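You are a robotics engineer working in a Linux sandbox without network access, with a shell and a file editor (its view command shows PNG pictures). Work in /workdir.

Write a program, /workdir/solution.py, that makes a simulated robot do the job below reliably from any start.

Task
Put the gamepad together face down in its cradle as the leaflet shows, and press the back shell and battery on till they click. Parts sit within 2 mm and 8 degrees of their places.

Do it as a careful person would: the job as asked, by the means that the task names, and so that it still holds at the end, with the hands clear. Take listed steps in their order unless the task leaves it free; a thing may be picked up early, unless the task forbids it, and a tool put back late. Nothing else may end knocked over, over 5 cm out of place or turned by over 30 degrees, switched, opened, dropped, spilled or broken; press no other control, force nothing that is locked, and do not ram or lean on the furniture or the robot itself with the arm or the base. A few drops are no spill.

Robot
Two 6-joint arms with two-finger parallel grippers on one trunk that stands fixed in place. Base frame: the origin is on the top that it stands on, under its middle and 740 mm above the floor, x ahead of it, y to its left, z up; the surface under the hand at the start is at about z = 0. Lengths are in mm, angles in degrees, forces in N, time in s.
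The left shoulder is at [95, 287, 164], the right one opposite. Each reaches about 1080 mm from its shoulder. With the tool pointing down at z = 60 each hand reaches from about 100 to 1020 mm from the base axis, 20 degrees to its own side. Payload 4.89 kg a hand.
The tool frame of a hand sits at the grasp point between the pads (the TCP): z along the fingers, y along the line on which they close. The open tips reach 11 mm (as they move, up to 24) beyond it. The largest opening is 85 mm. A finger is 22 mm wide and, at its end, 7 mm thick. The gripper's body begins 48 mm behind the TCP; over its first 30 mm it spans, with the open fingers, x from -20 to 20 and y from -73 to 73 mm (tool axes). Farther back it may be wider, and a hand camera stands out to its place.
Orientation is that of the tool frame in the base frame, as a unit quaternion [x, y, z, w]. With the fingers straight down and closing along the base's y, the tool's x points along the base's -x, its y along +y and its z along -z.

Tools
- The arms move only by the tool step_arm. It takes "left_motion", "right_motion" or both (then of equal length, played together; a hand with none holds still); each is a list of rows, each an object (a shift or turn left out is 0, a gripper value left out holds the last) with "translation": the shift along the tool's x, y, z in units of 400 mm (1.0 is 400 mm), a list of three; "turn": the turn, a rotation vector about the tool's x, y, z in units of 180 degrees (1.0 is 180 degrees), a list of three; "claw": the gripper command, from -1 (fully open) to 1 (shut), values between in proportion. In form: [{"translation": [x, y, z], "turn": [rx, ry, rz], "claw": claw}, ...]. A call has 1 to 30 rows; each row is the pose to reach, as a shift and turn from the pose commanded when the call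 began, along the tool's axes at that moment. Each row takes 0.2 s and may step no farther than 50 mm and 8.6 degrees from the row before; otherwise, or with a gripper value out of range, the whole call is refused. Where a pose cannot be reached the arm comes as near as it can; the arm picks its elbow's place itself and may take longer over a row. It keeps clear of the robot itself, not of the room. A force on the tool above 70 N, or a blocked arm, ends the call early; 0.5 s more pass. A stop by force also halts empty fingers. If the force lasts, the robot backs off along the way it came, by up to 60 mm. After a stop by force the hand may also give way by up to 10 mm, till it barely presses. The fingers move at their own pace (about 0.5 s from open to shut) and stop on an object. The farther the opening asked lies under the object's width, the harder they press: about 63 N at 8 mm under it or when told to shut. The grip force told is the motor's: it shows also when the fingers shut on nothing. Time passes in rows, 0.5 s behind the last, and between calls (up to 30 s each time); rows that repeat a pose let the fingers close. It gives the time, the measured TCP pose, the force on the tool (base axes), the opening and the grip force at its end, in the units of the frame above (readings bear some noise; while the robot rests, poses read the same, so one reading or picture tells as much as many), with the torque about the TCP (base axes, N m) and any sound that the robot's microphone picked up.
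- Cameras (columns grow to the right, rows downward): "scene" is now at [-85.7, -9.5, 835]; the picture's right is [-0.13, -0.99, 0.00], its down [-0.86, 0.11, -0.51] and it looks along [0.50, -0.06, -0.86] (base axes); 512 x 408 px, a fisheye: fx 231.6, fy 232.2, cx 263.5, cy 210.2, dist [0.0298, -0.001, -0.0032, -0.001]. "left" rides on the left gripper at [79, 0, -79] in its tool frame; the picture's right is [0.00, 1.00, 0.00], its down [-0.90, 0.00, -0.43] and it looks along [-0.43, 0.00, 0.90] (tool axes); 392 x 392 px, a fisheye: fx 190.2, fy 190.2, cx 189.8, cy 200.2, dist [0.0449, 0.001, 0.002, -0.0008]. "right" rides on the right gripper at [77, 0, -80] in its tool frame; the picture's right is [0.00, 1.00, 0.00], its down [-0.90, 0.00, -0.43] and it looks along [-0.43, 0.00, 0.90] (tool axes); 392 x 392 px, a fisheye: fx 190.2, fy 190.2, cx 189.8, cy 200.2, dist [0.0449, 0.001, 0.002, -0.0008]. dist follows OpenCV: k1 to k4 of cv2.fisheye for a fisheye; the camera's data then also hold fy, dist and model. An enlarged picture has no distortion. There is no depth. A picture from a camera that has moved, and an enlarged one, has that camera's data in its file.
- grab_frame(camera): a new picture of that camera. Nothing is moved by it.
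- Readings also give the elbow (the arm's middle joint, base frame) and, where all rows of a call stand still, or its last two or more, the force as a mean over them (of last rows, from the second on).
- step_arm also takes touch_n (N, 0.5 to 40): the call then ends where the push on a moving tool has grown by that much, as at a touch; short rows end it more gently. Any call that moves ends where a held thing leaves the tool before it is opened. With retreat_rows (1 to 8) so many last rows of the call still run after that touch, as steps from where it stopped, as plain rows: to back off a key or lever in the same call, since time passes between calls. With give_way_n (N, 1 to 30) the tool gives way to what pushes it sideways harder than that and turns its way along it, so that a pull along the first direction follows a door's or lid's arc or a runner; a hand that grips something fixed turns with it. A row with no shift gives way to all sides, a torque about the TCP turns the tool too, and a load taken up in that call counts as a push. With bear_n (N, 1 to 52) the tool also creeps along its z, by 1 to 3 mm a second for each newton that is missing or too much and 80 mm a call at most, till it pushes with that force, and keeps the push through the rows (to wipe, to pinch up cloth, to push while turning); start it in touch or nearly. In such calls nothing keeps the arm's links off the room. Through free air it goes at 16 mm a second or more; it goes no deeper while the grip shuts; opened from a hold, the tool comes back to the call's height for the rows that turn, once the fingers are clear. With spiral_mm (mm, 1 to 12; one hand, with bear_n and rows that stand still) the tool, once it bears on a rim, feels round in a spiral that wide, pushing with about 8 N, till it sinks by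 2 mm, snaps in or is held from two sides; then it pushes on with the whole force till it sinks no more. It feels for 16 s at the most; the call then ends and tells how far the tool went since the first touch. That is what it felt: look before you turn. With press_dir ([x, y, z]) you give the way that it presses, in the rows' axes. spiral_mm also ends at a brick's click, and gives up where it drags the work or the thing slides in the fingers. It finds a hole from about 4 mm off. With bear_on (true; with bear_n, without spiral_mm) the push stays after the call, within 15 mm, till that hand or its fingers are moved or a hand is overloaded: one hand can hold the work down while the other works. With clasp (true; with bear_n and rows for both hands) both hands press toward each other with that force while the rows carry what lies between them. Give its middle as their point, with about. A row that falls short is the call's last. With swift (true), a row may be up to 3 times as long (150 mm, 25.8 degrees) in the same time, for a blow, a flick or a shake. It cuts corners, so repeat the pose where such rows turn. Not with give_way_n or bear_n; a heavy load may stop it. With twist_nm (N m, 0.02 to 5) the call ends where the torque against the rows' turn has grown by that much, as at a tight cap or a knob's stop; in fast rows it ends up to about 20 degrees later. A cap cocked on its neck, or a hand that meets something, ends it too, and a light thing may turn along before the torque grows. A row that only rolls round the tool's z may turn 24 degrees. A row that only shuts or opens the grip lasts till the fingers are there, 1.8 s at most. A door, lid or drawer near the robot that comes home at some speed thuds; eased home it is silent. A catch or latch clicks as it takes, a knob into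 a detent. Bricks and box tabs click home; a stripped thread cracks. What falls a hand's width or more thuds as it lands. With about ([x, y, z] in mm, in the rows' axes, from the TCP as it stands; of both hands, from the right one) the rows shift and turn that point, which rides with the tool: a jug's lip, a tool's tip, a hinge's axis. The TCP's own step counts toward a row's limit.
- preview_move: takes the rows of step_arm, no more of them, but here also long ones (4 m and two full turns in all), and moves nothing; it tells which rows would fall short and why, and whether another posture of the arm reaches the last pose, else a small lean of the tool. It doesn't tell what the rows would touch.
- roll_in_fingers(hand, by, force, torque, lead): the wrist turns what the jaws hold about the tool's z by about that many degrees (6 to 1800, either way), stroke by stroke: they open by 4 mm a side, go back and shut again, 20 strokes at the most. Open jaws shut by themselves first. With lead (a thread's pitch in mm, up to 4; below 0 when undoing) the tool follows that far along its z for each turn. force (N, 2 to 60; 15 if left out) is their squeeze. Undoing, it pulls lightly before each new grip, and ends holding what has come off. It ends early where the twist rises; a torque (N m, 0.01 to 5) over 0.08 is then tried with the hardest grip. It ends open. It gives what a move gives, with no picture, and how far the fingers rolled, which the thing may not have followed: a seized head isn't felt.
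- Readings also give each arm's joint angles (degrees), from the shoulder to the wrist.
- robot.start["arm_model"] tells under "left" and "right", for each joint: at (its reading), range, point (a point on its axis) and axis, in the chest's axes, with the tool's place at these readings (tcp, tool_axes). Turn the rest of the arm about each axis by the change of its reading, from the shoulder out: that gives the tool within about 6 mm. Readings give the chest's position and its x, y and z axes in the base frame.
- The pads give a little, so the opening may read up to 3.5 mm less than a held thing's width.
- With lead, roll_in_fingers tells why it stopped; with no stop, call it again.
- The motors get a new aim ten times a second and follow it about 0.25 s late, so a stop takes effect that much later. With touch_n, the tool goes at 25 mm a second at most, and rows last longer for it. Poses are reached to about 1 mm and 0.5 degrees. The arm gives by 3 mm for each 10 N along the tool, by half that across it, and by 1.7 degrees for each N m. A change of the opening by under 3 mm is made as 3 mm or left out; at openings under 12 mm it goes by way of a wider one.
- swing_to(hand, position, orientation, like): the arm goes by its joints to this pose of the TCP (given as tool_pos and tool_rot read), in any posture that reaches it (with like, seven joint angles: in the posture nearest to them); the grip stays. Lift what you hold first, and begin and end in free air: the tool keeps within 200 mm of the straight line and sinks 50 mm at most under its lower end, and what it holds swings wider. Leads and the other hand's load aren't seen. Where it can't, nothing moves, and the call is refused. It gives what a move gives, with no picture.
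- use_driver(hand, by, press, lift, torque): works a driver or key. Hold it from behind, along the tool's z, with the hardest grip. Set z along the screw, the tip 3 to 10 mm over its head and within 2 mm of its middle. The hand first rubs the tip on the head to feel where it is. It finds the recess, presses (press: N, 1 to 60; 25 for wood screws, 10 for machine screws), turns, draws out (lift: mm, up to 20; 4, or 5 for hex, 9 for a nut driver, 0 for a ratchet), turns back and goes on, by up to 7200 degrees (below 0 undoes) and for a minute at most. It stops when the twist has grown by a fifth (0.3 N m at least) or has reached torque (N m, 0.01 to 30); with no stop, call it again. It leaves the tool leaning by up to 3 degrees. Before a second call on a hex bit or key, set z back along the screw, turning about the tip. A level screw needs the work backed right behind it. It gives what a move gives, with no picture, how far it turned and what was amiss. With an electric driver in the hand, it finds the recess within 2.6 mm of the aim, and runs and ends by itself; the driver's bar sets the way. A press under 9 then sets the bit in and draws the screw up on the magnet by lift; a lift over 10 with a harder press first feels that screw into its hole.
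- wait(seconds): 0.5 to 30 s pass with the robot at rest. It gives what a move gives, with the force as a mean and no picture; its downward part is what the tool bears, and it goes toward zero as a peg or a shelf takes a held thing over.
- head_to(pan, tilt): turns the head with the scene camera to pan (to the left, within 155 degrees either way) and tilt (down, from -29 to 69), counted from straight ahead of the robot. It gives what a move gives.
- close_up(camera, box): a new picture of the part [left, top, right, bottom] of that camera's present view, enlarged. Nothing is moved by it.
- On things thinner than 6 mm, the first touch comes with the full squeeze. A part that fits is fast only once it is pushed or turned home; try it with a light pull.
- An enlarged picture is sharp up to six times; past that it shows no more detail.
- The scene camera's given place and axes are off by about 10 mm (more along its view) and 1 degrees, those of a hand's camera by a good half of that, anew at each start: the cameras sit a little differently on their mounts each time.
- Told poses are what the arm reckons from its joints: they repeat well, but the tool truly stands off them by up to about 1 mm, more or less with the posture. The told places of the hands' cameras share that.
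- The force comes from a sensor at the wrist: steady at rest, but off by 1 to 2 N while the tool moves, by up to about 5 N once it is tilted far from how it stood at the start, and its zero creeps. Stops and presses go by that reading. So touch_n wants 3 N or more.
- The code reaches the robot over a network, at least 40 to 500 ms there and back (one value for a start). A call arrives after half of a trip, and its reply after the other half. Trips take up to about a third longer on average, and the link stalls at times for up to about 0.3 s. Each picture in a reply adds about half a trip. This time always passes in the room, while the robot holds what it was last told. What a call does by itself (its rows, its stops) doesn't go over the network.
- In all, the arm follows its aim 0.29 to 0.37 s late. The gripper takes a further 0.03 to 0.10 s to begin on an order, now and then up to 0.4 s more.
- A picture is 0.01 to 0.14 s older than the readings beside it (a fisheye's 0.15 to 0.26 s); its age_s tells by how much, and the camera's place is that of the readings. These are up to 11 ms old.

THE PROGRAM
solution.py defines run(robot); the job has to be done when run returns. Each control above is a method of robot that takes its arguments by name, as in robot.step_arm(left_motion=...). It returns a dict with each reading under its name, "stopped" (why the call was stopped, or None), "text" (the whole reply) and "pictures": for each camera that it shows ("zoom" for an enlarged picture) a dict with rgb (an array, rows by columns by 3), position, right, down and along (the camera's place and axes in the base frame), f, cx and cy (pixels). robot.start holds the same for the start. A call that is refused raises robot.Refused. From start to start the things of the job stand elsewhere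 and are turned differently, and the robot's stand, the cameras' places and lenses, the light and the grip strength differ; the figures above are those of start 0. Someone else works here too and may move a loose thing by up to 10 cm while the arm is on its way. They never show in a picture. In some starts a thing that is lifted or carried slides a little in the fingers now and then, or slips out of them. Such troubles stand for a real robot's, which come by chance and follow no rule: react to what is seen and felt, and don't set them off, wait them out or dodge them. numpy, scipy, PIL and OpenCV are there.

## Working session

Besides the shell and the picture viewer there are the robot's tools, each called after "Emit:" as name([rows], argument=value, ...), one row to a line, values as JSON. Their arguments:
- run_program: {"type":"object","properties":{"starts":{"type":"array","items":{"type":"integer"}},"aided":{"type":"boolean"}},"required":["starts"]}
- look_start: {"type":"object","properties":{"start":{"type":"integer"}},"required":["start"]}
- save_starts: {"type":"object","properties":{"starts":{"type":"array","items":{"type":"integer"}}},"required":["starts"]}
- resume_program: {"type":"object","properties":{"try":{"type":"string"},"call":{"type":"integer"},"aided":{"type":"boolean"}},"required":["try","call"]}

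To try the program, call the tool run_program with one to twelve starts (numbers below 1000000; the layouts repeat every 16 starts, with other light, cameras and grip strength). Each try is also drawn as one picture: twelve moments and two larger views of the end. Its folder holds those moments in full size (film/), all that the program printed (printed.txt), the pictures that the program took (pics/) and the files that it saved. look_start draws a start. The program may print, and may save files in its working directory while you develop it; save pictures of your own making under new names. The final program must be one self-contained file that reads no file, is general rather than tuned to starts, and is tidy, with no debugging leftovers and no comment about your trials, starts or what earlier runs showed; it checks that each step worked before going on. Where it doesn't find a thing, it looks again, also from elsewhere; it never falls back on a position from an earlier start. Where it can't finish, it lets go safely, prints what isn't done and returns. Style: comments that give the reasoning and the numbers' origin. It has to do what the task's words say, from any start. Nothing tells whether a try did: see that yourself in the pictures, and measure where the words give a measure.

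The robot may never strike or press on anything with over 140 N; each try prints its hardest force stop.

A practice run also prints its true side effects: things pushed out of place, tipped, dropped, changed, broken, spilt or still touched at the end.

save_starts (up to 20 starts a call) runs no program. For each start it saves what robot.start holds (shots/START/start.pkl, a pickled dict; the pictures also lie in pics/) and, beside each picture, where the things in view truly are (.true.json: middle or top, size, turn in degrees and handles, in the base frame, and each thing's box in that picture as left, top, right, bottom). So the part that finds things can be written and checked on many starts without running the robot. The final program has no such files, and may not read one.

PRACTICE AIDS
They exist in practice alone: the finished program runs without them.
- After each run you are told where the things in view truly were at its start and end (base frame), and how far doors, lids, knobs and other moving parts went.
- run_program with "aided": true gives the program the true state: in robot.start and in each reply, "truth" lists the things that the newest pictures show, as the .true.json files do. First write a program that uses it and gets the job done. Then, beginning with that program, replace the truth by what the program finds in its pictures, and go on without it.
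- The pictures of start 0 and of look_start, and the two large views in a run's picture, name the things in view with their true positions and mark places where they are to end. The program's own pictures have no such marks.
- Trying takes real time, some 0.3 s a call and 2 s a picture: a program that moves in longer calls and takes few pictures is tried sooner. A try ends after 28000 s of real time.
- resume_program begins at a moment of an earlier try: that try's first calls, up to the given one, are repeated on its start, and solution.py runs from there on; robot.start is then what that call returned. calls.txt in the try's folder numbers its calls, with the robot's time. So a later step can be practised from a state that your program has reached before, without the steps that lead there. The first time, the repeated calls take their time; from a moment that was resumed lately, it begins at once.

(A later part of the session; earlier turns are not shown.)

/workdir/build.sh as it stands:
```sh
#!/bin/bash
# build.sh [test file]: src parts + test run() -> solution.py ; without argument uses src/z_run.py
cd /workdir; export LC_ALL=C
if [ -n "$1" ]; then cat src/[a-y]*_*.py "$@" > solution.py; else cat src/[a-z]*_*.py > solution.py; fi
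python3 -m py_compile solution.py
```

```bash
cd /workdir && cat src/e_bench.py
```

```text
# ---------------------------------------------------------------------------
# The bench: the cradle, the cameras' true places, and where the parts lie
# ---------------------------------------------------------------------------

def spot_cradle(picture):
    """A rough pose of the cradle: the blue frame of its size that the picture shows in front of the leaflet."""
    low, cell = np.array([100.0, -450.0]), 2.0
    image, shown = from_above(picture, low, (480, 450), BOARD_TOP + 15, cell)
    r, g, b = np.moveaxis(image.astype(float) + 10, -1, 0)
    blue = cv2.morphologyEx((shown & (b > 1.3 * r) & (b > 1.1 * g)).astype(np.uint8), cv2.MORPH_CLOSE, np.ones((3, 3)))
    for contour in cv2.findContours(blue, cv2.RETR_EXTERNAL, cv2.CHAIN_APPROX_NONE)[0]:
        corners = cv2.boxPoints(cv2.minAreaRect(contour))[:, ::-1] * cell + low
        short, long = sorted([corners[1] - corners[0], corners[2] - corners[1]], key=np.linalg.norm)
        if 80 < np.linalg.norm(short) < 125 and 150 < np.linalg.norm(long) < 205:
            return flat(*corners.mean(0), BOARD_TOP, wrap(heading(long) + 90, 180))
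    return None


def find_cradle(rig):
    arm = rig.right
    for y in (0, -130, 130):
        arm.travel(pose((380, y, 260), tool_rotation(0, 10)), 85, height=260)
        T = spot_cradle(arm.grab())
        if T is not None:
            picture = arm.zoom(apply(T, CRADLE.corners), 30)
            guesses = [T @ flat(0, 0, 0, turn + side) for turn in (-6, -3, 0, 3, 6) for side in (0, 180)]
            return search_pose([picture], CRADLE, guesses, grid_of(20, 2, (-16, -8, 0, 8, 16)), 3.0)[0].T
    raise Failed('the cradle is not to be seen')


def calibrate(arm, T):
    """Learns the hand camera's true place from views of the cradle, whose pose it gives."""
    middle = apply(T, CRADLE.middle)
    pictures, correction = [], np.eye(4)
    for yaw, azimuth, tilt in ((0, 180, 25), (0, 0, 15), (-60, 60, 25), (60, 270, 30), (120, 250, 20), (180, 0, 30), (180, 120, 15)):
        if not arm.look_from(middle, middle + 215 * bearing(azimuth, tilt), [yaw]):
            continue
        picture = arm.zoom(apply(T, CRADLE.corners), 10)
        # Seen from each place by itself, the cradle gives the camera's place there.
        picture.camera = picture.told @ correction
        seen = search_pose([picture], CRADLE, [T], grid_of(14, 1.5, (-12, -6, 0, 6, 12)), 2.0)[0]
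        seen = fit_pose([picture], CRADLE, seen.T)
        if seen.support > 0.22:
            pictures.append((picture, inv(seen.T) @ picture.camera))
            correction, T = reconcile(pictures, T)
    if len(pictures) < 4:
        raise Failed('the %s camera could not be calibrated' % arm.side)
    # Pictures hardly tell how far the camera sits behind the finger tips; a touch on the cradle's floor does.
    floor = apply(T, [10, 0, CRADLE_FLOOR])
    yaw = yaw_and_lean(arm.pose[:3, :3])[0]
    correction, T = reconcile(pictures, T, arm.feel_height(floor, yaw + np.array([0, -40, 40, -80, 80]), 7) - CRADLE_FLOOR)
    arm.correction, T = fit_camera([picture for picture, _ in pictures], CRADLE, T, correction)
    return T


def reconcile(pictures, T, felt=None):
    """The camera's correction and the cradle's pose that best agree with where each view put the camera."""
    def misses(x):
        correction, place = pose(x[:3], rot(x[3:6])), flat(*x[6:])
        offs = [apply(picture.told @ correction @ inv(seen), CRADLE.corners[:8]) - apply(place, CRADLE.corners[:8])
                for picture, seen in pictures]
        # The mounts are told to be some 6 mm and 0.6 degrees off.
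        return np.r_[np.ravel(offs), x[:3] / 6, x[3:6] / 0.6, (x[8] - BOARD_TOP) / 3 if felt is None else (x[8] - felt) / 0.01]

    x = least_squares(misses, np.r_[np.zeros(6), T[:3, 3], heading(T[:3, 0])]).x
    return pose(x[:3], rot(x[3:6])), flat(*x[6:])


def table_white(pictures):
    """The colour that the camera gives to the pale table and shells: the brighter of the greyish pixels."""
    pixels = np.vstack([picture.rgb.reshape(-1, 3) for picture in pictures]).astype(float)
    pixels = pixels[(pixels.max(1) < 250) & (pixels.min(1) > 0.6 * pixels.max(1))]
    return np.median(pixels[pixels.sum(1) >= np.percentile(pixels.sum(1), 60)], 0)


class Terrain:
    """The heights of the things round a place."""

    CELL, HALF = 0.5, 180.0

    def __init__(self, centre, things):
        self.low = np.asarray(centre[:2]) - self.HALF
        self.height = np.zeros((int(2 * self.HALF / self.CELL),) * 2, np.float32)
        slices = []
        for solid, T in things:
            # What overhangs, like the pole's plate, is no ground.
            for outline, z0, z1, holes in (prism for prism in solid.prisms if prism[1] < 80):
                for z in [z1] if tilt_of(T) < 3 else np.linspace(z0, z1, int(z1 - z0) + 2):
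                    slices.append([apply(T, np.c_[contour, np.full(len(contour), z)]) for contour in [outline, *holes]])
        for contours in sorted(slices, key=lambda contours: contours[0][:, 2].max()):
            cells = [np.round((c[:, 1::-1] - self.low[::-1]) / self.CELL * 8).astype(np.int32) for c in contours]
            cv2.fillPoly(self.height, cells, float(contours[0][:, 2].max()), shift=3)

    def cells(self, points):
        cells = np.clip((points[..., :2] - self.low) / self.CELL + 0.5, 0, len(self.height) - 1).astype(np.int32)
        return cells[..., 0], cells[..., 1]

    def at(self, points):
        return self.height[self.cells(points)]

    def raised(self, points):
        """A copy in which the ground reaches up to these points."""
        other = copy.copy(self)
        other.height = self.height.copy()
        np.maximum.at(other.height, self.cells(points), points[:, 2])
        return other

    def widened(self, margin, higher=0.0):
        other = copy.copy(self)
        size = 2 * int(round(margin / self.CELL)) + 1
        other.height = cv2.dilate(self.height, cv2.getStructuringElement(cv2.MORPH_ELLIPSE, (size, size))) + higher
        return other

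    def gaps(self, poses, points):
        """For each pose, how far these points of the posed thing stay over the ground."""
        world = points @ np.swapaxes(poses[:, :3, :3], 1, 2) + poses[:, None, :3, 3]
        return (world[..., 2] - self.at(world)).min(1)


class Sighting:
    """A part's pose, and points in the things that stand round it."""

    def __init__(self, T, clutter):
        self.T, self.clutter = T, clutter


class Bench:
    """What stands where, and the search for the parts."""

    # The middles of the survey's views from the kit board's middle, and the sides from which they
    # are first taken: the board's edges then hide nothing that lies against them.
    SURVEY = ((25, -220, 90), (25, 10, 180), (25, 240, 90), (-225, 240, 270), (-225, 10, 90), (-225, -220, 90))
    POLE = Solid([(circle(0, 0, 49), 0, 50), (circle(0, 0, 34), 50, 500), (circle(0, 0, 82), 85, 110)], 20.0, 5.0)
    FOOT = Solid([(circle(0, 0, 90), 0, 25), (circle(0, 0, 68), 25, 240)], 20.0, 5.0)
    TUB = Solid([(rectangle(-122, 62, 351, 540), 0, 50)], 20.0, 5.0)    # the rag tub beside the kit board

    def __init__(self, rig):
        self.arm = rig.right
        rough = find_cradle(rig)
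        rig.wall_y = rough[1, 3] - 630    # the side wall stands 330 mm from the kit board's end
        self.cradle = calibrate(self.arm, rough)
        self.board = self.cradle @ flat(65, 0, -BOARD_TOP)
        self.posts = [(self.POLE, np.eye(4)), (self.TUB, self.board)]
        self.posts += [(self.FOOT, pose(arm.chain.base)) for arm in (rig.left, rig.right)]
        self.nest = flat(0, 0, 13)                   # the face shell's pose on the cradle's ledge,
        self.shell = self.cradle @ self.nest         # and in the base frame as the arm last saw it
        self.fitted = []                             # solids in the gamepad so far, in the face shell's frame
        self.surveys, self.views, self.vacated, self.leads, self.passed_over = 0, [], [], {}, {}

    def gamepad(self):
        return [(solid, self.shell @ T) for solid, T in self.fitted]

    def things(self):
        return [(BOARD, self.board), (CRADLE, self.cradle)] + self.posts + self.gamepad()

    def near(self, point, reach=60.0):
        """The known things that may hide something at this point."""
        return [(solid, T) for solid, T in self.things()
                if np.linalg.norm(apply(T, solid.middle) - point) < solid.radius + reach]

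    def in_sight(self, eye, target):
        ring = target + np.c_[circle(0, 0, 10)[::6], np.zeros(6)]
        return not any(solid.hides(apply(inv(T), ring), apply(inv(T), eye)).any() for solid, T in self.posts)

    def survey(self):
        """Looks over the whole work place, each time from other sides."""
        shots = []
        for x, y, side in self.SURVEY:
            centre = apply(self.board, [x, y, 5])
            sides = [side + 120 * self.surveys + turn for turn in (0, 180, 90, 270)]
            if any(self.arm.look_from(centre, centre + 340 * bearing(side, 22)) for side in sides):
                shots.append((self.arm.zoom(centre + np.c_[rectangle(-130, 130, -130, 130), np.zeros(4)]), centre))
        if not self.surveys:
            self.arm.white[:] = table_white([picture for picture, _ in shots[:3]])
        self.views = [Overhead(picture, centre, 150, self.board) for picture, centre in shots]
        self.surveys += 1
        self.vacated, self.leads = [], {}
        keep('survey', self)

    def likely_spots(self, kind):
        """Where the survey shows something like this part, the most like it first."""
        # At first the cradle is passed over; later a part may have fallen into it.
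        known = self.posts + self.vacated + ([(CRADLE, self.cradle)] + self.gamepad() if self.surveys < 2 else self.gamepad()[1:])
        blur, leads = (2.0 if kind.small else 3.5), []
        for view in self.views:
            for spot in view.spots(kind, known):
                x, y, _ = apply(inv(self.board), [*spot, 0])
                if x < 170 and abs(y) < 365:
                    level = BOARD_TOP * (abs(x) < 130 and abs(y) < 300) + 0.7 * kind.stand
                    guesses = [lying_at(kind.solid, R, spot, level) for roll in kind.rolls for R in kind.attitudes(roll)]
                    shifts = grid_of(14 if kind.small else 35, blur)
                    rough = search_pose([view.source], kind.solid, guesses, shifts, blur, colours=kind.colours)[0]
                    fit = fit_pose([view.source], kind.solid, rough.T, LYING, (3.0, 2.0, 1.0, 0.6))
                    middle = apply(fit.T, kind.solid.middle)
                    doubted = any(np.linalg.norm((middle - other)[:2]) < 12 for other in self.passed_over.get(kind, ()))
                    leads.append((judged([view.source], kind, fit).score + view.stands_alone(kind, fit.T) - 0.3 * doubted, middle))
        return spread([middle for _, middle in sorted(leads, key=lambda lead: -lead[0])], 14)

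    def find(self, kind, last_seen=None):
        """Finds a loose part of this kind: where it was last seen, else by the survey, else by new ones."""
        sighting = self.examine(kind, last_seen) if last_seen is not None else None
        for search, tries in enumerate((5, 6, 8, 8, 8)):
            if sighting:
                break
            if search or not self.views or last_seen is not None:
                self.survey()
            # In the end, the spots that were passed over get a second look, from other sides.
            if search == 3:
                self.passed_over[kind] = []
            if kind not in self.leads:
                self.leads[kind] = self.likely_spots(kind)
            leads = self.leads[kind]
            while leads and tries and not sighting:
                spot = leads.pop(0)
                if all(np.linalg.norm((apply(T, solid.middle) - spot)[:2]) > 10 for solid, T in self.vacated):
                    sighting, tries = self.examine(kind, spot), tries - 1
                    self.passed_over.setdefault(kind, []).extend([] if sighting else [spot])
        if not sighting:
            raise Lost('the %s is not to be found' % kind.name)
        self.vacated.append((kind.solid, sighting.T))
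        return sighting

    def look_round(self, spot, distance, margin):
        """Pictures of the spot from three sides."""
        inward = heading(apply(self.board, [-20, -50, 0]) - spot) + 25 * (self.surveys % 3 - 1)
        pictures = []
        for side in (-80, 0, 80, 180, 130, -130, 40, -40):
            eyes = [spot + distance * bearing(inward + side, tilt) for tilt in (32, 15)]
            if any(self.in_sight(eye, spot) and self.arm.look_from(spot, eye) for eye in eyes):
                pictures.append(self.arm.zoom(spot, margin))
                if len(pictures) == 3:
                    break
        return pictures

    def examine(self, kind, spot):
        """Looks closely whether a loose part of this kind lies at the spot."""
        radius = kind.solid.radius
        pictures = self.look_round(spot, 195 if kind.small else 260, radius + 28)
        if len(pictures) < 2:
            return None
        heights = Terrain(spot, self.things()).at(spot + grid_of(radius + 12, 2)).round()
        levels, counts = np.unique(heights[heights < 48], return_counts=True)
        levels = list(levels[counts > 0.04 * len(heights)][:4]) or [0.0]
        uneven = len(levels) > 1
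        levels += [BOARD_TOP + kind.stand] * (kind.stand > 0)
        others = self.near(spot)
        fit = recognise(pictures, kind, spot, 14, levels, others)
        if fit.share < 0.55 and (uneven or fit.inside > 0.4):
            fit = max(fit, recognise(pictures, kind, spot, 14, levels, others, leaning=True), key=lambda fit: fit.score)
        note('examine', kind.name, spot.round(), '->', shown(fit.T), 'support %.2f inside %.2f score %.2f' % (fit.support, fit.inside, fit.score))
        keep('examine', self, pictures, kind, spot, fit.T)
        if not self.convincing(pictures, kind, fit, others):
            return None
        T = kind.upright(fit.T)
        if kind is PAD and not shows_pills(pictures, T):
            T = T @ pose((0, 0, 2.9), rot(X, 180))
        return Sighting(T, self.clutter(pictures, kind, T))

    def convincing(self, pictures, kind, fit, others):
        """Whether the fit shows a loose part of this kind, and not one that is much like it."""
        middle = apply(fit.T, kind.solid.middle)
        # The arm's error differs from view to view, so each picture may shift the part a little.
        # Something unknown may stand before the part in one of them, so the best two count.
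        share = np.mean(sorted(refit([picture], kind.solid, fit.T, doubt(0.3, 0.3), others).share for picture in pictures)[-2:])
        core = apply(fit.T, (kind.solid.middle + kind.solid.points) / 2)
        sunk = np.any([core[:, 2] < -2] + [solid.contains(apply(inv(T), core)) for solid, T in others], 0).mean()
        note('  share %.2f sunk %.2f' % (share, sunk))
        if share < 0.46 or fit.inside < 0.4 or sunk > 0.5:
            return False
        if any(solid is kind.solid and np.linalg.norm(apply(T, solid.middle) - middle) < 5 for solid, T in self.gamepad()):
            return False
        if kind.solid is BUTTON and any(colour_match(pictures, other, fit.T)[0] > fit.inside for other in BUTTONS.values()):
            return False
        rivals = {MOTOR: [BUTTONS['white']], BUTTONS['white']: [MOTOR], STRIP: [MOTOR]}.get(kind, [])
        level = apply(fit.T, kind.solid.corners)[:, 2].min()
        return all(recognise(pictures, rival, middle, 8, [level], others).support < fit.support for rival in rivals)

    def clutter(self, pictures, kind, T):
        """Points round a part at which every picture shows something other than the ground or the part."""
        middle = apply(T, kind.solid.middle)
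        reach = int(kind.solid.radius + 35)
        ground = BOARD_TOP * (np.abs(apply(inv(self.board), middle)[:2]) < [130, 300]).all()
        points = middle * [1, 1, 0] + grid_of(reach, 1, ground + np.array([4, 9, 14, 19]))
        filled, empty = np.zeros(len(points), int), np.zeros(len(points), bool)
        for picture in pictures:
            view = Overhead(picture, middle, reach + 15, self.board)
            cells = view.cells(points)
            telling, foreign = view.without(view.shown, [(kind.solid, T)])[cells], view.foreign[cells]
            filled += telling & foreign
            empty |= telling & ~foreign
        return points[(filled >= 2) & ~empty] + 2 * Z

    def free_spots(self, origin):
        """Places on the kit board with room to set a part down, those near the origin first."""
        spots = apply(self.board, [[x, y, BOARD_TOP] for x in range(-90, 91, 15) for y in range(-90, 256, 15)])
        room = np.full(len(spots), np.inf)
        for view in self.views:
            taken = view.without(view.odd, self.vacated)
            away = cv2.distanceTransform((~taken).astype(np.uint8), cv2.DIST_L2, 3)[view.cells(spots)]
            room = np.where(view.inside(view.project(spots)), np.minimum(room, away), room)
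        merit = np.minimum(np.nan_to_num(room, posinf=0), 50) - 0.03 * np.linalg.norm(spots - origin, axis=1)
        return spread(spots[np.argsort(-merit)], 35)[:4]
```

```bash
cd /workdir && cat src/f_grasp.py; sed -n 1,200p src/g_work.py
```

```text
# ---------------------------------------------------------------------------
# Choosing a grip that suits both where a part lies and where it is to go
# ---------------------------------------------------------------------------

PICK_GAPE = 7.0      # how much wider than the part the fingers come down on it,
RELEASE_GAPE = 3.5   # and how much wider they open in the shell, where there is little room
STANDOFF = 40.0      # from this far back along the fingers the hand looks once more and goes in
MAX_LEAN = 58.0      # beyond this lean the hand's back would meet the table


def box_skin(low, high, spacing):
    axes = [np.linspace(a, b, int(np.ceil((b - a) / spacing)) + 1) for a, b in zip(low, high)]
    points = np.stack(np.meshgrid(*axes), -1).reshape(-1, 3)
    return points[((points == low) | (points == high)).any(1)]


@functools.lru_cache(maxsize=None)
def hand_skin(narrow, wide):
    """Points on the hand while its opening goes from narrow to wide: dense on the finger tips."""
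    points = [box_skin(low, high, 14) for low, high in BODY_BOXES]
    for opening in (narrow, wide):
        for low, high in finger_boxes(opening):
            points.append(box_skin(low, high, 7 if high[2] > -40 else 12))
            if high[2] > 0:
                points.append(box_skin(np.r_[low[:2], high[2] - 4], high, 2))
    return np.vstack(points)


class Grasp:
    """A way to hold a part: the tool's pose in the part's frame."""

    def __init__(self, T, width, depth=0.0, cost=0.0, rough=False):
        self.T, self.width, self.depth, self.cost, self.rough = T, width, depth, cost, rough


def grasps_of(kind, angles):
    """Grips at each of the part's pinches, with the hand turned by these angles about the line of closing."""
    sides = (0, 180) if kind.spins % 2 else (0,)
    for pinch, angle, side in itertools.product(kind.pinches, angles, sides):
        R = rot(Y, angle) @ rot(Z, side) @ DOWN
        patch, tip = pinch.patch @ R, tip_depth(pinch.width - 1)
        wider = apply(inv(pinch.frame), kind.solid.points)
        wider = wider[np.abs(wider[:, 1]) > pinch.width / 2 + 0.6] @ R
        for depth, offset in itertools.product(kind.depths, pinch.offsets):
            origin = np.array([patch[:, 0].mean() + offset, 0, patch[:, 2].min() + depth - tip])
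            spots = patch - origin
            held = spots[(np.abs(spots[:, 0]) < 10) & (spots[:, 2] <= tip)]
            in_the_way = (np.abs(wider[:, 0] - origin[0]) < 12) & (wider[:, 2] - origin[2] < tip + 0.8)
            if len(held) < 9 or np.ptp(held, axis=0).max() < 1.5 or in_the_way.any():
                continue
            # A deep hold in the pads' middle is the surest.
            cost = pinch.cost + 9 / min(depth, 7) + 0.05 * offset ** 2 + 0.2 * (1 - len(held) / len(patch))
            yield Grasp(pinch.frame @ pose(R @ origin, R), pinch.width, depth, cost)


def rough_grasps(kind, T):
    """Grips on whatever stands out of a part as it lies at T. The squeeze may turn it, so they only serve to move it."""
    middle = apply(T, kind.solid.middle)
    points = apply(T, kind.solid.points) - middle
    tilts = [rot(Y, pitch) for pitch in (0, -20, 20, -40, 40, -55)] + [rot(X, roll) for roll in (-28, -14, 14, 28)]
    for yaw, tilt in itertools.product(range(0, 360, 15), tilts):
        R = tool_rotation(yaw) @ tilt
        x, y, z = (points @ R).T
        for offset, depth in itertools.product((0, -3, 3, -6, 6), (3.5, 5, 7, 9, 11.5)):
            tip = z[np.abs(x - offset) < 11].min() + depth
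            between, shallower = ((np.abs(x - offset) < 11) & (z < tip - less) for less in (0, 1.5))
            width = np.ptp(y[between])
            # A wedge would be squeezed out downward, and contacts at a pad's edge or askew would spin it out.
            sides = [np.c_[x, z][between & (np.abs(y - end) < 0.5) & (np.abs(x - offset) < 8)]
                     for end in (y[between].min(), y[between].max())]
            if width < 3.5 or np.ptp(y[shallower]) < width - 1.2 or not all(map(len, sides)):
                continue
            askew = np.linalg.norm(sides[0][:, None] - sides[1], axis=2).min() / width
            hold = tip - max(side[:, 1].min() for side in sides)
            if askew < 0.5:
                origin = [offset, y[between].min() + width / 2, tip - tip_depth(width - 1)]
                cost = 9 / np.clip(hold, 1, 7) + 6 * askew + 0.05 * max(np.abs(side[:, 0] - offset).min() for side in sides) ** 2
                yield Grasp(inv(T) @ pose(middle + R @ origin, R), round(width), depth, cost, rough=True)


def leans(poses):
    return np.degrees(np.arccos(np.clip(-poses[:, 2, 2], -1, 1)))


def lifts(ground, tools, width):
    """How far over these poses the tool has to stay for the opening fingers to touch nothing."""
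    return np.maximum(0.5 - ground.gaps(tools, hand_skin(width, width + RELEASE_GAPE)), 0)


class Goal:
    """Poses that a part may be put in, the ground there, and how far over them the part may be let go."""

    def __init__(self, poses, terrain, drop, costs=0.0):
        self.poses, self.drop, self.costs = np.array(poses), drop, np.broadcast_to(costs, len(poses))
        self.tight, self.roomy = terrain.widened(0.5), terrain.widened(1.5)

    def options(self, grasp):
        """The tool's poses that put the part there in this grip, with their costs, the cheapest first."""
        tools = self.poses @ grasp.T
        k = np.nonzero(leans(tools) < MAX_LEAN)[0]
        needed = lifts(self.tight, tools[k], grasp.width)
        k, needed = k[needed <= self.drop], needed[needed <= self.drop]
        ample = np.minimum(lifts(self.roomy, tools[k], grasp.width), 8)
        costs = self.costs[k] + 0.07 * leans(tools[k]) + 0.25 * (needed + ample)
        return [(costs[n], tools[k[n]]) for n in np.argsort(costs)]


class Transfer:
    """A grip with the tool's poses for taking the part and for putting it down."""

    def __init__(self, cost, grasp, take, puts):
        self.cost, self.grasp, self.take, self.puts = cost, grasp, take, puts


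def transfers(kind, sighting, terrain, goal, present, rough=False):
    """The ways to bring the part to the goal in one grip, the best first."""
    places = np.array([sighting.T @ S for S in kind.symmetries[:1 if rough else None]])
    hard, soft = terrain.widened(1.5), terrain.raised(sighting.clutter).widened(3.0)
    level = tilt_of(sighting.T) < 5 and all(min(tilt_of(T), 180 - tilt_of(T)) < 5 for T in goal.poses)
    found = []
    angles = (0, -8, 8, -16, 16, -26, 26) if level else range(-180, 180, 10)
    for grasp in rough_grasps(kind, sighting.T) if rough else grasps_of(kind, angles):
        tools = places @ grasp.T
        # The line of closing has to be near level for both fingers to clear the ground.
        tools = tools[(leans(tools) < MAX_LEAN) & (np.abs(tools[:, 2, 1]) < 0.6)]
        skin = hand_skin(grasp.width, grasp.width + PICK_GAPE)
        if not len(tools) or leans(goal.poses @ grasp.T).min() >= MAX_LEAN:
            continue
        rooms = hard.gaps(tools, skin)
        tools, rooms = tools[rooms > -0.3], rooms[rooms > -0.3]
        puts = goal.options(grasp) if len(tools) else []
        for tool, room, gap in zip(tools, rooms, soft.gaps(tools, skin) if puts else ()):
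            turn = np.linalg.norm(rotvec(tool[:3, :3] @ present[:3, :3].T))
            # Grips in which the fingers may graze the ground come after all others.
            cost = (grasp.cost + puts[0][0] + 0.04 * leans(tool[None])[0] + np.clip(2 - gap, 0, 5) + turn / 600
                    + 10 * (room < 0.8))
            found.append(Transfer(cost, grasp, tool, [T for _, T in puts]))
    return sorted(found, key=lambda transfer: transfer.cost)


def rolled(*angles):
    """The attitudes of a part that is turned about its y by these angles, either way."""
    return [rot(Y, sign * angle) for angle in angles for sign in ((1, -1) if angle else (1,))]


def roomier(kind, sighting, terrain):
    """The least shift and turn about its middle that gives the fingers room to take the part from above; else None."""
    T, solid = sighting.T, kind.solid
    middle, width, closing = apply(T, solid.middle), kind.pinches[0].width, (T @ kind.pinches[0].frame)[:3, 1]
    grip = pose(np.r_[middle[:2], apply(T, solid.corners)[:, 2].max() - 6 + tip_depth(width)], tool_rotation(heading(closing) - 90))
    fingers = hand_skin(width, width + PICK_GAPE)
    fingers, core = fingers[fingers[:, 2] > -75], solid.middle + 0.85 * (solid.corners - solid.middle)
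    moves = sorted((np.r_[shift, 0, 0, turn] for shift in grid_of(28, 4) for turn in range(-90, 91, 15)),
                   key=lambda move: np.linalg.norm(move[:3]) + abs(move[5]) / 5)
    terrain = terrain.raised(sighting.clutter)
    for margin in (7.0, 4.0):
        ground = terrain.widened(margin)
        for move in moves:
            if np.linalg.norm(move[:3]) >= 4 and ground.gaps(nudged(grip, middle, move)[None], fingers)[0] > 0:
                if terrain.gaps(np.array(dragged(T, middle, move)), core).min() > -1:
                    return move
    return None


def dragged(T, pivot, move):
    """The poses of a drag: the shift comes first, to make room for the turn."""
    return [nudged(T, pivot, np.r_[move[:3] * min(1, 2.5 * k), move[3:] * k]) for k in np.linspace(0, 1, 19)[1:]]


# ---------------------------------------------------------------------------
# Taking parts and putting them in
# ---------------------------------------------------------------------------

CARRY_Z = 100.0      # TCP height at which a held part clears the gamepad by 15 mm
# Shifts at which a part is tried in its hole, with a new look before each round. The tightest holes leave 0.3 mm a side.
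SEARCHES = [[(0, 0), (0.6, 0), (-0.6, 0), (0, 0.6), (0, -0.6)],
            [(0, 0), (0.6, 0.6), (-0.6, -0.6), (-0.6, 0.6), (0.6, -0.6)], circle(0, 0, 1.3)[::4]]


class Held:
    """A part between the fingers, with its pose in the tool's frame."""

    def __init__(self, kind, T, width):
        self.kind, self.T, self.width = kind, T, width


class Fitter:
    def __init__(self, rig):
        self.rig, self.arm = rig, rig.right
        self.bench = Bench(rig)
        self.held = None
        self.last_seen, self.left_at, self.shunned, self.drags = None, None, [], 0

    def ground(self, kind, point):
        """What the fingers have to stay above round this point, while they hold a part of this kind."""
        return Terrain(point, self.bench.things()).widened(0, kind.berth)

    # Taking

    def choose(self, kind, sighting, goal, rough=False):
        """The best transfer that the arm can do, the route to its start and the pose at its end; else None."""
        arm, refused = self.arm, []
        terrain = Terrain(sighting.T[:3, 3], self.bench.things())
        keep('choose', self, kind, sighting, goal.poses, arm.pose, arm.joints)
        for transfer in transfers(kind, sighting, terrain, goal, arm.pose, rough):
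            if any(turn_between(transfer.take, T) < 14 for T in refused + self.shunned):
                continue
            put = next((T for T in transfer.puts[:12] if arm.can_stand(T)), None)
            if put is None:
                continue
            take = transfer.take
            route = arm.can_stand(take) and arm.plan(take @ pose(-STANDOFF * Z), [take, shifted(take, 40 * Z)],
                                                     transfer.grasp.width + PICK_GAPE, HOVER_Z)
            if route:
                note('chose', rough, 'cost %.1f w %d lean %.0f/%.0f yaw %.0f/%.0f refused %d' % (transfer.cost, transfer.grasp.width, leans(take[None])[0], leans(put[None])[0], yaw_and_lean(take[:3, :3])[0], yaw_and_lean(put[:3, :3])[0], len(refused)), apply(inv(take) @ sighting.T, kind.solid.middle).round(1))
                return transfer, route, put
            refused.append(take)
            if len(refused) > 60:
                break
        return None

    def look_again(self, kind, sighting):
        """The part's pose as the hand sees it just before it goes in.

        The arm's own error changes with its posture, and someone may have moved the part meanwhile.
        """
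        T, bench = sighting.T, self.bench
        pictures, others = [self.arm.zoom(apply(T, kind.solid.corners), 10)], bench.near(T[:3, 3])
        ways = doubt(1.5, 2.0)
        # One picture does not tell a part's height, but the ground under it does.
        ground = bench.board[2, 3] + np.array([0, BOARD_TOP])
        gaps = apply(T, kind.solid.corners)[:, 2].min() - ground
        if np.abs(gaps).min() < 2.5:
            if tilt_of(T) < 1:
                ways = doubt(3.0, (0, 0, 4.0 * (kind is not CROSS)))
            T = shifted(T, Z * (ground[np.abs(gaps).argmin()] - apply(T, kind.solid.corners)[:, 2].min()))
            ways[2] = 0
        rough = search_pose(pictures, kind.solid, [T], grid_of(5, 0.7), 1.0, others, kind.colours)[0]
        fit = max((judged(pictures, kind, refit(pictures, kind.solid, start, ways, others)) for start in (rough.T, T)),
                  key=lambda fit: fit.score)
        note('again', (fit.T[:3, 3] - sighting.T[:3, 3]).round(2), 'turn %.1f tilt %.1f support %.2f share %.2f in %.2f' % (turn_between(fit.T, T), tilt_of(fit.T), fit.support, fit.share, fit.inside))
        keep('again', bench, pictures, kind, sighting.T, fit.T)
        # Glare may wash the colour out of a single picture.
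        if fit.share < (0.33 if fit.inside > 0.25 else 0.55):
            raise Failed('the %s is no longer where it was seen' % kind.name)
        return fit.T

    def take(self, kind, sighting, transfer, route):
        arm, width = self.arm, transfer.grasp.width
        arm.go(route, width + PICK_GAPE)
        arm.anchor()
        T = self.look_again(kind, sighting)
        take = T @ inv(sighting.T) @ transfer.take
        above = take @ pose(Z * (apply(inv(take) @ T, kind.solid.corners)[:, 2].min() - tip_depth(width) - 3))
        # A thin part that lies flat offers so little that the finger tips go right down to the ground.
        end = shifted(take, -2.5 * Z * (transfer.grasp.depth < 2.5))
        stopped = arm.play(straight(arm.aim, above, 4) + straight(above, end, 1.5) + [end] * 2, touch_n=TOUCH_N + 1)
        off = (inv(take) @ arm.pose)[:3, 3]
        note('down', off.round(2), '%.2f' % turn_between(take, arm.pose), arm.force, stopped)
        if off[2] < -1.2:
            self.shunned.append(transfer.take)
            raise Failed('the fingers met something beside the %s' % kind.name)
        # In a rough grip the part turns narrower as it is squeezed, so the fingers follow it.
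        for further in (0, 3, 6, 9) if transfer.grasp.rough else (0,):
            arm.play([arm.aim] * 2, max(width - kind.squeeze - further, 0))
            if arm.read('grip_force') > 8:
                break
        # The fingers bring the part to their middle.
        seen = inv(arm.pose) @ T
        self.held = Held(kind, shifted(seen, Y * (inv(transfer.grasp.T) - seen)[1, 3]), width)
        note('closed', arm.opening, arm.read('grip_force'), arm.force)
        self.check_hold()
        clear = shifted(arm.aim, 12 * Z)
        arm.follow(straight(arm.aim, clear, 4) + straight(clear, shifted(clear, 28 * Z), 14))
        self.check_hold()

    def holding(self):
        # Fingers that have reached their opening with nothing between them read 0.1 to 0.3 N.
        return self.arm.read('grip_force') > 1.2 and 2 < self.arm.opening < self.held.width + 2

    def check_hold(self):
        if not self.holding():
            note('hold', self.arm.opening, self.arm.read('grip_force'))
            raise Failed('the %s is not held as meant' % self.held.kind.name)

    def carry(self, end):
        self.arm.travel(end, height=CARRY_Z)
        self.check_hold()
        self.arm.anchor()

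    # Putting in

    def see_held(self, pictures, height_known=False):
        """Measures how the part sits in the fingers, and gives its pose.

        One camera hardly tells a shift along the fingers from one toward itself, so the first is
        taken to be as at the grip, unless the picture shows that the part has slid.
        """
        held, tool = self.held, self.arm.pose
        expected = tool @ held.T
        fit = refit(pictures, held.kind.solid, expected, doubt((1.0, 0.5, 0.2), (1.0, 2.0, 1.0), tool[:3, :3]))
        middle = held.kind.solid.middle
        if not height_known and (fit.support < 0.25 or np.linalg.norm(apply(fit.T, middle) - apply(expected, middle)) > 1.0):
            guesses = [tool @ nudged(held.T, apply(held.T, middle), np.r_[0, 0, 0, 0, pitch, 0]) for pitch in range(-24, 25, 6)]
            slides = np.array([[x, 0, z] for x in (-2, 0, 2) for z in range(-2, 9)]) @ tool[:3, :3].T
            ways = doubt((1.0, 0.5, 3.0), (1.0, 6.0, 1.0), tool[:3, :3])
            starts = [expected] + [rough.T for rough in search_pose(pictures, held.kind.solid, guesses, slides, 1.0)[:2]]
            fit = max((refit(pictures, held.kind.solid, T, ways) for T in starts), key=lambda fit: fit.support)
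        note('held', (tool[:3, :3].T @ (apply(fit.T, middle) - apply(expected, middle))).round(2), (tool[:3, :3].T @ rotvec(fit.T[:3, :3] @ expected[:3, :3].T)).round(1), 'support %.2f share %.2f' % (fit.support, fit.share))
        if fit.support < 0.15:
            raise Failed('the %s does not show between the fingers' % held.kind.name)
        held.T = inv(tool) @ fit.T
        return fit.T

    def see_arms(self):
        """Measures how the held cross key is turned: on the table its arms lay in the shadow of its disc."""
        arm, solid = self.arm, CROSS.solid
        picture = arm.zoom(apply(arm.pose @ self.held.T, solid.corners), 6)
        keep('arms', self, picture, arm.pose)
        T, scores = self.see_held([picture]), {}
        for turn in np.arange(-45, 45, 1.5):
            turned = T @ flat(0, 0, 0, turn)
            edges = Edges(picture, solid, turned, keep=solid.points[:, 2] < 7.5)
            if len(edges) >= 3:
                edges.match(turned, 0.5)
                scores[turn] = edges.weights @ (np.exp(-(edges.misses(turned) / 0.35) ** 2) - 0.3)
        turn = max(scores, key=scores.get, default=0.0)
        note('arms', turn, [(float(t), round(float(scores[t]), 1)) for t in sorted(scores, key=scores.get)[::-1][:8]])
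        self.held.T = self.held.T @ flat(0, 0, 0, turn)

    def see_gamepad(self, pictures, hiding=()):
        """Measures where the gamepad is for the arm in its present posture.

        The cradle stands fast and always shows, so it tells the arm's error here. The shell that
        lies on top then only adds its play in the cradle, which is half a millimetre.
        """
        bench, hiding = self.bench, list(hiding)
        cradle = refit(pictures, CRADLE, bench.cradle, doubt(0.7, 0.25), bench.gamepad() + hiding)
        if cradle.support < 0.15:
            raise Failed('the cradle does not show')
        bench.shell, fit = cradle.T @ bench.nest, cradle
        for solid, T in [(solid, T) for solid, T in bench.gamepad() if solid in (FACE.solid, BACK.solid)][-1:]:
            others = [thing for thing in bench.gamepad() if thing[0] is not solid] + hiding + [(CRADLE, cradle.T)]
            fit = fit_pose(pictures, solid, T, doubt((0.4, 0.4, 0.2), (0.05, 0.05, 0.3)), (1.0, 0.7, 0.5, 0.4), others, likely=True)
            if fit.support > 0.3:
                bench.shell = fit.T @ inv(T) @ bench.shell
                nest = inv(cradle.T) @ bench.shell
                bench.nest = flat(*np.clip(nest[:2, 3], -0.8, 0.8), bench.nest[2, 3], heading(nest[:3, 0]))
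        note('gamepad', (cradle.T[:3, 3] - bench.cradle[:3, 3]).round(2), (inv(cradle.T) @ bench.shell)[:3, 3].round(2), '%.2f' % heading(bench.nest[:3, 0]), 'support %.2f %.2f' % (cradle.support, fit.support))

    def see_both(self, seat, height_known=False):
        """Pictures of the held part over its seat; gives the tool's pose that seats it."""
        arm, kind = self.arm, self.held.kind
        corners = np.vstack([apply(T, kind.solid.corners) for T in (arm.pose @ self.held.T, self.bench.shell @ seat)])
        pictures = [arm.zoom(apply(self.bench.shell, FACE.solid.corners), 12), arm.zoom(corners, 8)]
        keep('both', self, pictures, seat, arm.pose)
        part = self.see_held(pictures[1:], height_known)
        self.see_gamepad(pictures, [(kind.solid, part)])
        return kind.nearest(self.bench.shell @ seat, part) @ inv(self.held.T)

    def lower(self, seated, start, end, touch=TOUCH_N):
        """Goes to start (mm over the seat) and feels its way down to end. Gives the height that it reached."""
        arm, solid = self.arm, self.held.kind.solid
        begin, foot = shifted(seated, Z * start), apply(self.held.T, solid.middle * [1, 1, 0])
        if arm.aim[2, 3] > begin[2, 3] + 3:
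            arm.play(straight(arm.aim, shifted(begin, Z * (arm.aim[2, 3] - begin[2, 3]))))
        # The lean may lift the part's rim by 0.6 mm.
```

```bash
cd /workdir && sed -n 200,500p src/g_work.py; cat t_from.py; cat from.sh
```

```text
        # The lean may lift the part's rim by 0.6 mm.
        arm.poise(begin, foot, min(2.0, 35 / solid.radius))
        note('begin', (apply(arm.pose, foot) - apply(begin, foot)).round(2), rotvec(arm.pose[:3, :3] @ begin[:3, :3].T).round(2), arm.force)
        rest = arm.force
        finish = shifted(arm.aim, Z * (seated[2, 3] + end - arm.aim[2, 3]))
        stopped = arm.play(straight(arm.aim, finish, 0.8) + [finish] * 2, touch_n=touch)
        note('lower to %.1f:' % end, (apply(arm.pose, foot) - apply(seated, foot)).round(2), (arm.force - rest).round(1), stopped and stopped[:60])
        self.check_hold()
        return arm.pose[2, 3] - seated[2, 3]

    def feel_in(self, seated, sides):
        """Lowers the part toward its seat; where it meets a rim, it lifts and tries at each of these shifts.

        Gives how far over its seat the part is when its hole guides it; else None.
        """
        arm, kind = self.arm, self.held.kind
        lift = self.release_height(seated)
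        guided = max(lift + 1.0, min(kind.drop, kind.entry - 2))
        start, touch = max(kind.entry, lift) + 2.5, TOUCH_N
        for side in sides:
            # Where the fingers have room, the part is put right down on its seat.
            height = self.lower(shifted(seated, self.bench.shell[:3, :2] @ side), start, lift if lift > 0.3 else -1.0, touch)
            if height <= guided:
                return height - lift
            # A little more force lets the slope at a hole's mouth take the part in.
            start, touch = height + 2, TOUCH_N + 2
            arm.move(shifted(arm.aim, 2 * Z))
        return None

    def release_height(self, seated):
        """How far over its seat the part has to be let go for the fingers to have room."""
        terrain = self.ground(self.held.kind, seated[:3, 3])
        for margin in (0.5, 0.0):
            lift = lifts(terrain.widened(margin), seated[None], self.held.width)[0]
            if lift < self.held.kind.drop + 1 - 2 * margin:
                return lift
        raise Failed('the %s has shifted too far in the fingers' % self.held.kind.name)

    def put_in(self, seat, put):
        arm, kind = self.arm, self.held.kind
        hover = max(24.0, kind.entry + 20) + (0 if kind.small else 10)
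        self.carry(shifted(kind.nearest(self.bench.shell @ seat, put @ self.held.T) @ inv(self.held.T), hover * Z))
        taken = self.held.T
        seated = self.see_both(seat)
        if turn_between(taken, self.held.T) > 14:
            raise Failed('the %s has slid too far in the fingers' % kind.name)
        for sides in SEARCHES:
            spare = self.feel_in(seated, sides)
            if spare is not None:
                if spare < -0.6:
                    arm.move(shifted(arm.aim, -spare * Z))
                self.let_go(RELEASE_GAPE, 30 * Z)
                return
            arm.move(shifted(seated, hover * Z), step=8)
            arm.anchor()
            seated = self.see_both(seat, True)
        raise Failed('the %s does not go in' % kind.name)

    def let_go(self, gape, away):
        arm = self.arm
        arm.play([arm.aim] * 2, self.held.width + gape)
        self.left_at = arm.pose @ self.held.T
        self.last_seen = apply(self.left_at, self.held.kind.solid.middle)
        self.held = None
        clear = shifted(arm.aim, away * 0.4)
        arm.follow(straight(arm.aim, clear, 4) + straight(clear, shifted(arm.aim, away), 10))

    # Checking and pressing home

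    def see_in_seat(self, kind, seat):
        """Looks at the part that was just put in; gives its pose in the seat's frame, or None if it does not show there."""
        arm, bench, solid = self.arm, self.bench, kind.solid
        corners = apply(bench.shell @ seat, solid.corners)
        pictures = [arm.zoom(apply(bench.shell, FACE.solid.corners), 12), arm.zoom(corners, 12)]
        keep('seat', self, pictures, kind, seat)
        if kind not in (FACE, BACK):
            self.see_gamepad(pictures, [(solid, bench.shell @ seat)])
        return self.off_seat(pictures[1:], kind, seat)

    def off_seat(self, pictures, kind, seat):
        bench, solid = self.bench, kind.solid
        place = bench.shell @ seat
        others = [(other, T) for other, T in bench.gamepad() if other is not solid] + [(CRADLE, bench.cradle)]
        # In its seat a part is held sideways, so what the picture shows as a shift is mostly height.
        ways = doubt((0.3, 0.3, 2.0), 2.0)
        fit = refit(pictures, solid, place, ways, others)
        tilts = [rot(bearing(azimuth, 90), 150 / solid.radius) for azimuth in range(0, 360, 60)]
        guesses = [nudged(shifted(place, 5 * Z), apply(place, solid.middle), np.r_[0, 0, 0, rotvec(R)]) for R in [np.eye(3)] + tilts]
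        rough = search_pose(pictures, solid, guesses, grid_of(1, 1, range(-3, 6)), 1.0, others)
        raised = max((refit(pictures, solid, guess.T, 2 * ways, others) for guess in rough[:2]), key=lambda fit: fit.support)
        if raised.support > fit.support + 0.05:
            fit = raised
        off = inv(place) @ fit.T
        note('CHECK', kind.name, off[:3, 3].round(2), rotvec(off[:3, :3]).round(1), 'support %.2f share %.2f' % (fit.support, fit.share), 'raised %.2f' % raised.support)
        return off if fit.support > 0.25 else None

    def press(self, point, force, leeway):
        """Presses on the point with the shut finger tips, harder and harder up to that force, till something snaps in."""
        arm, snaps = self.arm, self.rig.snaps
        self.set_tips_on(point, leeway)
        for push in np.linspace(0, force, int(np.ceil(force / 13)) + 1)[1:]:
            if self.rig.snaps == snaps:
                stopped = arm.play([arm.aim] * 4, bear_n=float(push))
                note('press', push, arm.pose[:3, 3] - point - tip_depth(0) * Z, arm.force, stopped)
        arm.lift_off()

    def set_tips_on(self, point, leeway):
        """Touches the point with the shut fingers, turned so that they keep off what stands beside it."""
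        present = yaw_and_lean(self.arm.pose[:3, :3])[0]
        terrain = Terrain(point, self.bench.things()).widened(1.0)
        yaws = sorted(range(-180, 180, 15), key=lambda yaw: abs(wrap(yaw - present)) / 100 - min(
            terrain.gaps(pose(point + tip_depth(0) * Z, tool_rotation(yaw))[None], hand_skin(0, 0))[0], 0) * 5)
        self.arm.touch_down(point, yaws, leeway)

    @staticmethod
    def sits(kind, off):
        """Whether a part that is so far off its seat is in it. The job allows 2 mm and 8 degrees; looking errs a little."""
        shift = apply(off, kind.solid.middle) - kind.solid.middle
        # The cross key's turn does not show, but it only gets down to its seat when turned right.
        turn = tilt_of(off) if kind is CROSS else turn_between(kind.nearest(off, np.eye(4)), np.eye(4))
        return np.linalg.norm(shift[:2]) < 1.4 and -2.5 < shift[2] < 1.3 + kind.proud and turn < min(6.0, 150 / kind.solid.radius)

    def settle(self, kind, seat):
        """Sees to it that the part just let go sits in its seat. Tells whether it does."""
        for attempt in range(3):
            off = self.see_in_seat(kind, seat)
            if off is None:
                return False
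            if self.sits(kind, off):
                return True
            if attempt < 2:
                rise = max(apply(off, kind.top)[2] - kind.top[2], 0)
                self.press(apply(self.bench.shell @ seat, kind.top) + Z * rise / 2, 6.0, rise / 2 + 3)
        return False

    def strays(self, steps):
        """Those of these parts that lie open to view, and from neither of two sides are seen to sit in their seats."""
        arm, bench = self.arm, self.bench
        terrain = Terrain(bench.shell[:3, 3], bench.gamepad())
        tops = [apply(bench.shell @ seat, kind.top) for kind, seat in steps]
        doubted = [step for step, top in zip(steps, tops) if step[0] is not FACE and terrain.at(top) < top[2] + 1]
        middle, looks = apply(bench.shell, FACE.solid.middle), 0
        for side in (180, 0, 270, 90):
            if doubted and looks < 2 and arm.look_from(middle, middle + 215 * bearing(side, 22)):
                halves = [arm.zoom(apply(bench.shell, FACE.solid.corners[FACE.solid.corners[:, 1] * sign > -20]), 5) for sign in (1, -1)]
                keep('strays', self, halves, doubted)
                self.see_gamepad(halves)
                offs = [self.off_seat([halves[int(seat[1, 3] < 0)]], kind, seat) for kind, seat in doubted]
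                doubted = [step for step, off in zip(doubted, offs) if off is None or not self.sits(step[0], off)]
                looks += 1
                note('STRAYS', [kind.name for kind, _ in doubted])
        return doubted if looks else []

    def click_home(self, kind, seat):
        """Presses the part on: catches take with up to 45 N, and 52 N is the most that the arm can bear on."""
        self.press(apply(self.bench.shell @ seat, kind.top) + Z * kind.proud / 2, 52.0, kind.proud / 2 + 3)

    # Parts that lie on their side, and mishaps

    def open_ground(self, kind, near, attitudes):
        """Goals on free places of the kit board, for the part in one of these attitudes, at best the first."""
        bench = self.bench
        for spot in bench.free_spots(near):
            poses, costs = [], []
            for R, yaw, S in itertools.product(attitudes, range(0, 360, 30), kind.symmetries[:1] + kind.symmetries[kind.spins:]):
                poses.append(lying_at(kind.solid, rot(Z, yaw) @ R, spot, spot[2]) @ S)
                costs.append(0.15 * abs(tilt_of(R) - tilt_of(attitudes[0])))
            yield Goal(poses, self.ground(kind, spot), 3.5 + kind.berth, costs)

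    def rearrange(self, kind, sighting):
        """Brings a part that cannot go straight in one step nearer to that.

        It is set down in the open: upright if one grip allows it, else on its side, else as it lies.
        Where its proper faces are out of reach, any grip has to do; where there is none, it is dragged out.
        """
        stages = [(rolled(0, 10), False), ([sighting.T[:3, :3]], False)]
        if kind.small and kind is not PAD:
            stages.append(([sighting.T[:3, :3]], True))
        if tilt_of(sighting.T) > 105:
            stages.insert(1, (rolled(80, 90, 70, 100, 110), False))
        for attitudes, rough in stages:
            for goal in self.open_ground(kind, sighting.T[:3, 3], attitudes):
                choice = self.choose(kind, sighting, goal, rough)
                if choice:
                    transfer, route, put = choice
                    self.take(kind, sighting, transfer, route)
                    self.set_down(put)
                    return
        self.drag(kind, sighting)

    def drag(self, kind, sighting):
        """Bears lightly on the part with the shut fingers, whose rubber holds it better than the table does, and moves it."""
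        arm, middle = self.arm, apply(sighting.T, kind.solid.middle)
        move = roomier(kind, sighting, Terrain(middle, self.bench.things()))
        self.drags += 1
        if move is None or self.drags > 2:
            # Any stir may leave it lying better; each goes another way than those before.
            move = np.r_[10 * bearing(heading(OPEN_PLACE - middle) + 137 * (self.drags - 1), 90), 0, 0, 0]
        top = np.r_[middle[:2], apply(sighting.T, kind.solid.corners)[:, 2].max()]
        # A part that is no higher than the board is touched on its outer side.
        self.set_tips_on(top + unit(move[:3]) * 4 * (top[2] < self.bench.cradle[2, 3] + 1.5), 5)
        note('drag', move)
        arm.play([arm.aim] * 2 + dragged(arm.aim, middle, move), bear_n=4, touch_n=12)
        arm.lift_off()
        self.last_seen = middle + move[:3]

    def set_down(self, put):
        """Lowers the held part onto the kit board, till it touches or the hand nearly does, and lets go."""
        arm, kind = self.arm, self.held.kind
        self.carry(shifted(put, 25 * Z))
        lowest = min(apply(arm.aim @ self.held.T, kind.solid.corners)[:, 2].min() + 3,
                     apply(arm.aim, hand_skin(self.held.width, self.held.width))[:, 2].min() - 0.5 - kind.berth)
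        self.lower(shifted(arm.aim, Z * (self.bench.cradle[2, 3] - lowest)), 9.0, 0.0)
        arm.move(shifted(arm.aim, 0.7 * Z))
        self.let_go(PICK_GAPE, -25 * arm.pose[:3, 2] + 15 * Z)

    def free_hand(self):
        """After a mishap: lifts the hand clear, and sets down whatever it still holds."""
        arm, held = self.arm, self.held
        if held:
            self.last_seen = apply(arm.pose @ held.T, held.kind.solid.middle)
            if not self.holding():
                arm.play([arm.aim] * 2, max(held.width, arm.opening) + RELEASE_GAPE)
                self.held = None
                self.last_seen[2] = Terrain(self.last_seen, self.bench.things()).at(self.last_seen) + held.kind.solid.middle[2]
        arm.play(straight(arm.aim, shifted(arm.aim, Z * max(0, CARRY_Z - arm.aim[2, 3])), 10))
        if self.held:
            for goal in self.open_ground(held.kind, self.last_seen, rolled(0)):
                for _, put in goal.options(Grasp(inv(held.T), held.width)):
                    if arm.can_stand(put) and arm.plan(shifted(put, 25 * Z), [put], height=CARRY_Z):
                        return self.set_down(put)
            raise Failed('there is no place to set the %s down' % held.kind.name)

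    def bring(self, kind, seat):
        """Finds a part of this kind and does what it needs next.

        Tells whether it is then seen to be in. For a part that clips on, only its snap tells that.
        """
        bench = self.bench
        sighting = bench.find(kind, self.last_seen)
        self.last_seen = apply(sighting.T, kind.solid.middle)
        place = bench.shell @ seat
        if not self.sits(kind, inv(place) @ sighting.T):
            if kind is CROSS and self.left_at is not None and distance(self.left_at, sighting.T) < 4 and tilt_of(sighting.T) < 10:
                sighting.T = pose(sighting.T[:3, 3], levelled(self.left_at)[:3, :3])
            goal = Goal([place @ S for S in kind.symmetries], self.ground(kind, place[:3, 3]), kind.drop)
            choice = tilt_of(sighting.T) < 40 and self.choose(kind, sighting, goal)
            if not choice:
                self.rearrange(kind, sighting)
                return False
            transfer, route, put = choice
            self.take(kind, sighting, transfer, route)
            if kind is CROSS:
                self.see_arms()
                if not goal.options(Grasp(inv(self.held.T), self.held.width)):
                    raise Failed('as the cross key is turned, the fingers would meet the pins round its seat')
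            self.put_in(seat, put)
            if not self.settle(kind, seat):
                return False
        if kind.proud:
            self.click_home(kind, seat)
        return not kind.proud

    def fit(self, kind, seat, last_seen=None):
        """Brings a part of this kind into its seat (in the face shell's frame), trying again after mishaps."""
        self.last_seen, self.left_at, self.shunned, self.drags = last_seen, None, [], 0
        note('=====', kind.name, 't', self.rig.reading['t'])
        snaps, done = self.rig.snaps, False
        # A part that lies badly takes up to five rounds; the others are for mishaps.
        for attempt in range(14):
            try:
                done = self.bring(kind, seat)
            except Lost:
                raise
            except Failed as trouble:
                print('%s: %s' % (kind.name, trouble))
                note('TROUBLE', trouble)
                self.free_hand()
            if done or kind.proud and self.rig.snaps > snaps:
                self.bench.fitted.append((kind.solid, seat))
                return
        raise Failed('the %s could not be put in' % kind.name)

    def refit_strays(self, steps):
        """Before these parts are covered, sees to it that none has been knocked out of its seat."""
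        bench = self.bench
        for kind, seat in self.strays(steps):
            print('%s: it is no longer seen in its seat' % kind.name)
            bench.fitted = [(solid, T) for solid, T in bench.fitted if T is not seat]
            self.fit(kind, seat, apply(bench.shell @ seat, kind.solid.middle))

    def let_go_safely(self):
        """Sets down what the hand holds: on a free place, else right where it is."""
        try:
            self.free_hand()
        except Failed:
            if self.held:
                arm = self.arm
                arm.play(straight(arm.aim, shifted(arm.aim, -Z * (arm.aim[2, 3] - 15)), 4), touch_n=TOUCH_N)
                self.let_go(PICK_GAPE, 50 * Z)


def run(robot):
    np.set_printoptions(suppress=True, precision=2); note('start')
    g = robot.grab_frame(camera='right')['pictures']['right']; robot.start['pictures'] = {'left': g, 'right': g}
    rig, fitter, done = Rig(robot), None, FROM
    try:
        fitter = Fitter(rig)
        fitter.bench.fitted = [(k.solid, s) for k, s in STEPS[:done]]
        for kind, seat in STEPS[done:]:
            if kind in (PAD, CIRCUIT, BACK) and kind is not STEPS[done - 1][0]:
                fitter.refit_strays(STEPS[:done])
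            fitter.fit(kind, seat)
            done += 1
        print('The gamepad is put together; the back shell and the battery have clicked.')
    except Failed as trouble:
        print('Stopped: %s. Not done: %s.' % (trouble, ', '.join(kind.name for kind, _ in STEPS[done:])))
    try:
        if fitter:
            fitter.let_go_safely()
        rig.right.travel(pose((300, -200, 250), tool_rotation(0)), 85)
    except Failed as trouble:
        print('The hand could not withdraw: %s.' % trouble)
    note('END', rig.reading['t'])
#!/bin/bash
# from.sh RUN:START STEP : program that goes on at that step, with the calibration of that run (for resume_program)
cd /workdir; (sed '/^def run/,$d' src/z_run.py; echo "FROM = $2"; python3 - "$1" <<'P'
exec(open('dev.py').read())
import sys
f=K(sys.argv[1],int(os.path.basename(sorted(glob.glob(rundir(sys.argv[1])+'/k*_both.pkl'))[0])[1:4]))[0]
print('def find_cradle(rig): return np.array(%r)'%f.bench.cradle.tolist())
print('def calibrate(arm,T):\n    arm.correction=np.array(%r); arm.white[:]=%r; return T'%(f.arm.correction.tolist(),f.arm.white.tolist()))
print('def table_white(p): return np.array(%r)'%f.arm.white.tolist())
P
cat ${3:-t_from.py}) > /tmp/tf.py; ./build.sh /tmp/tf.py
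```

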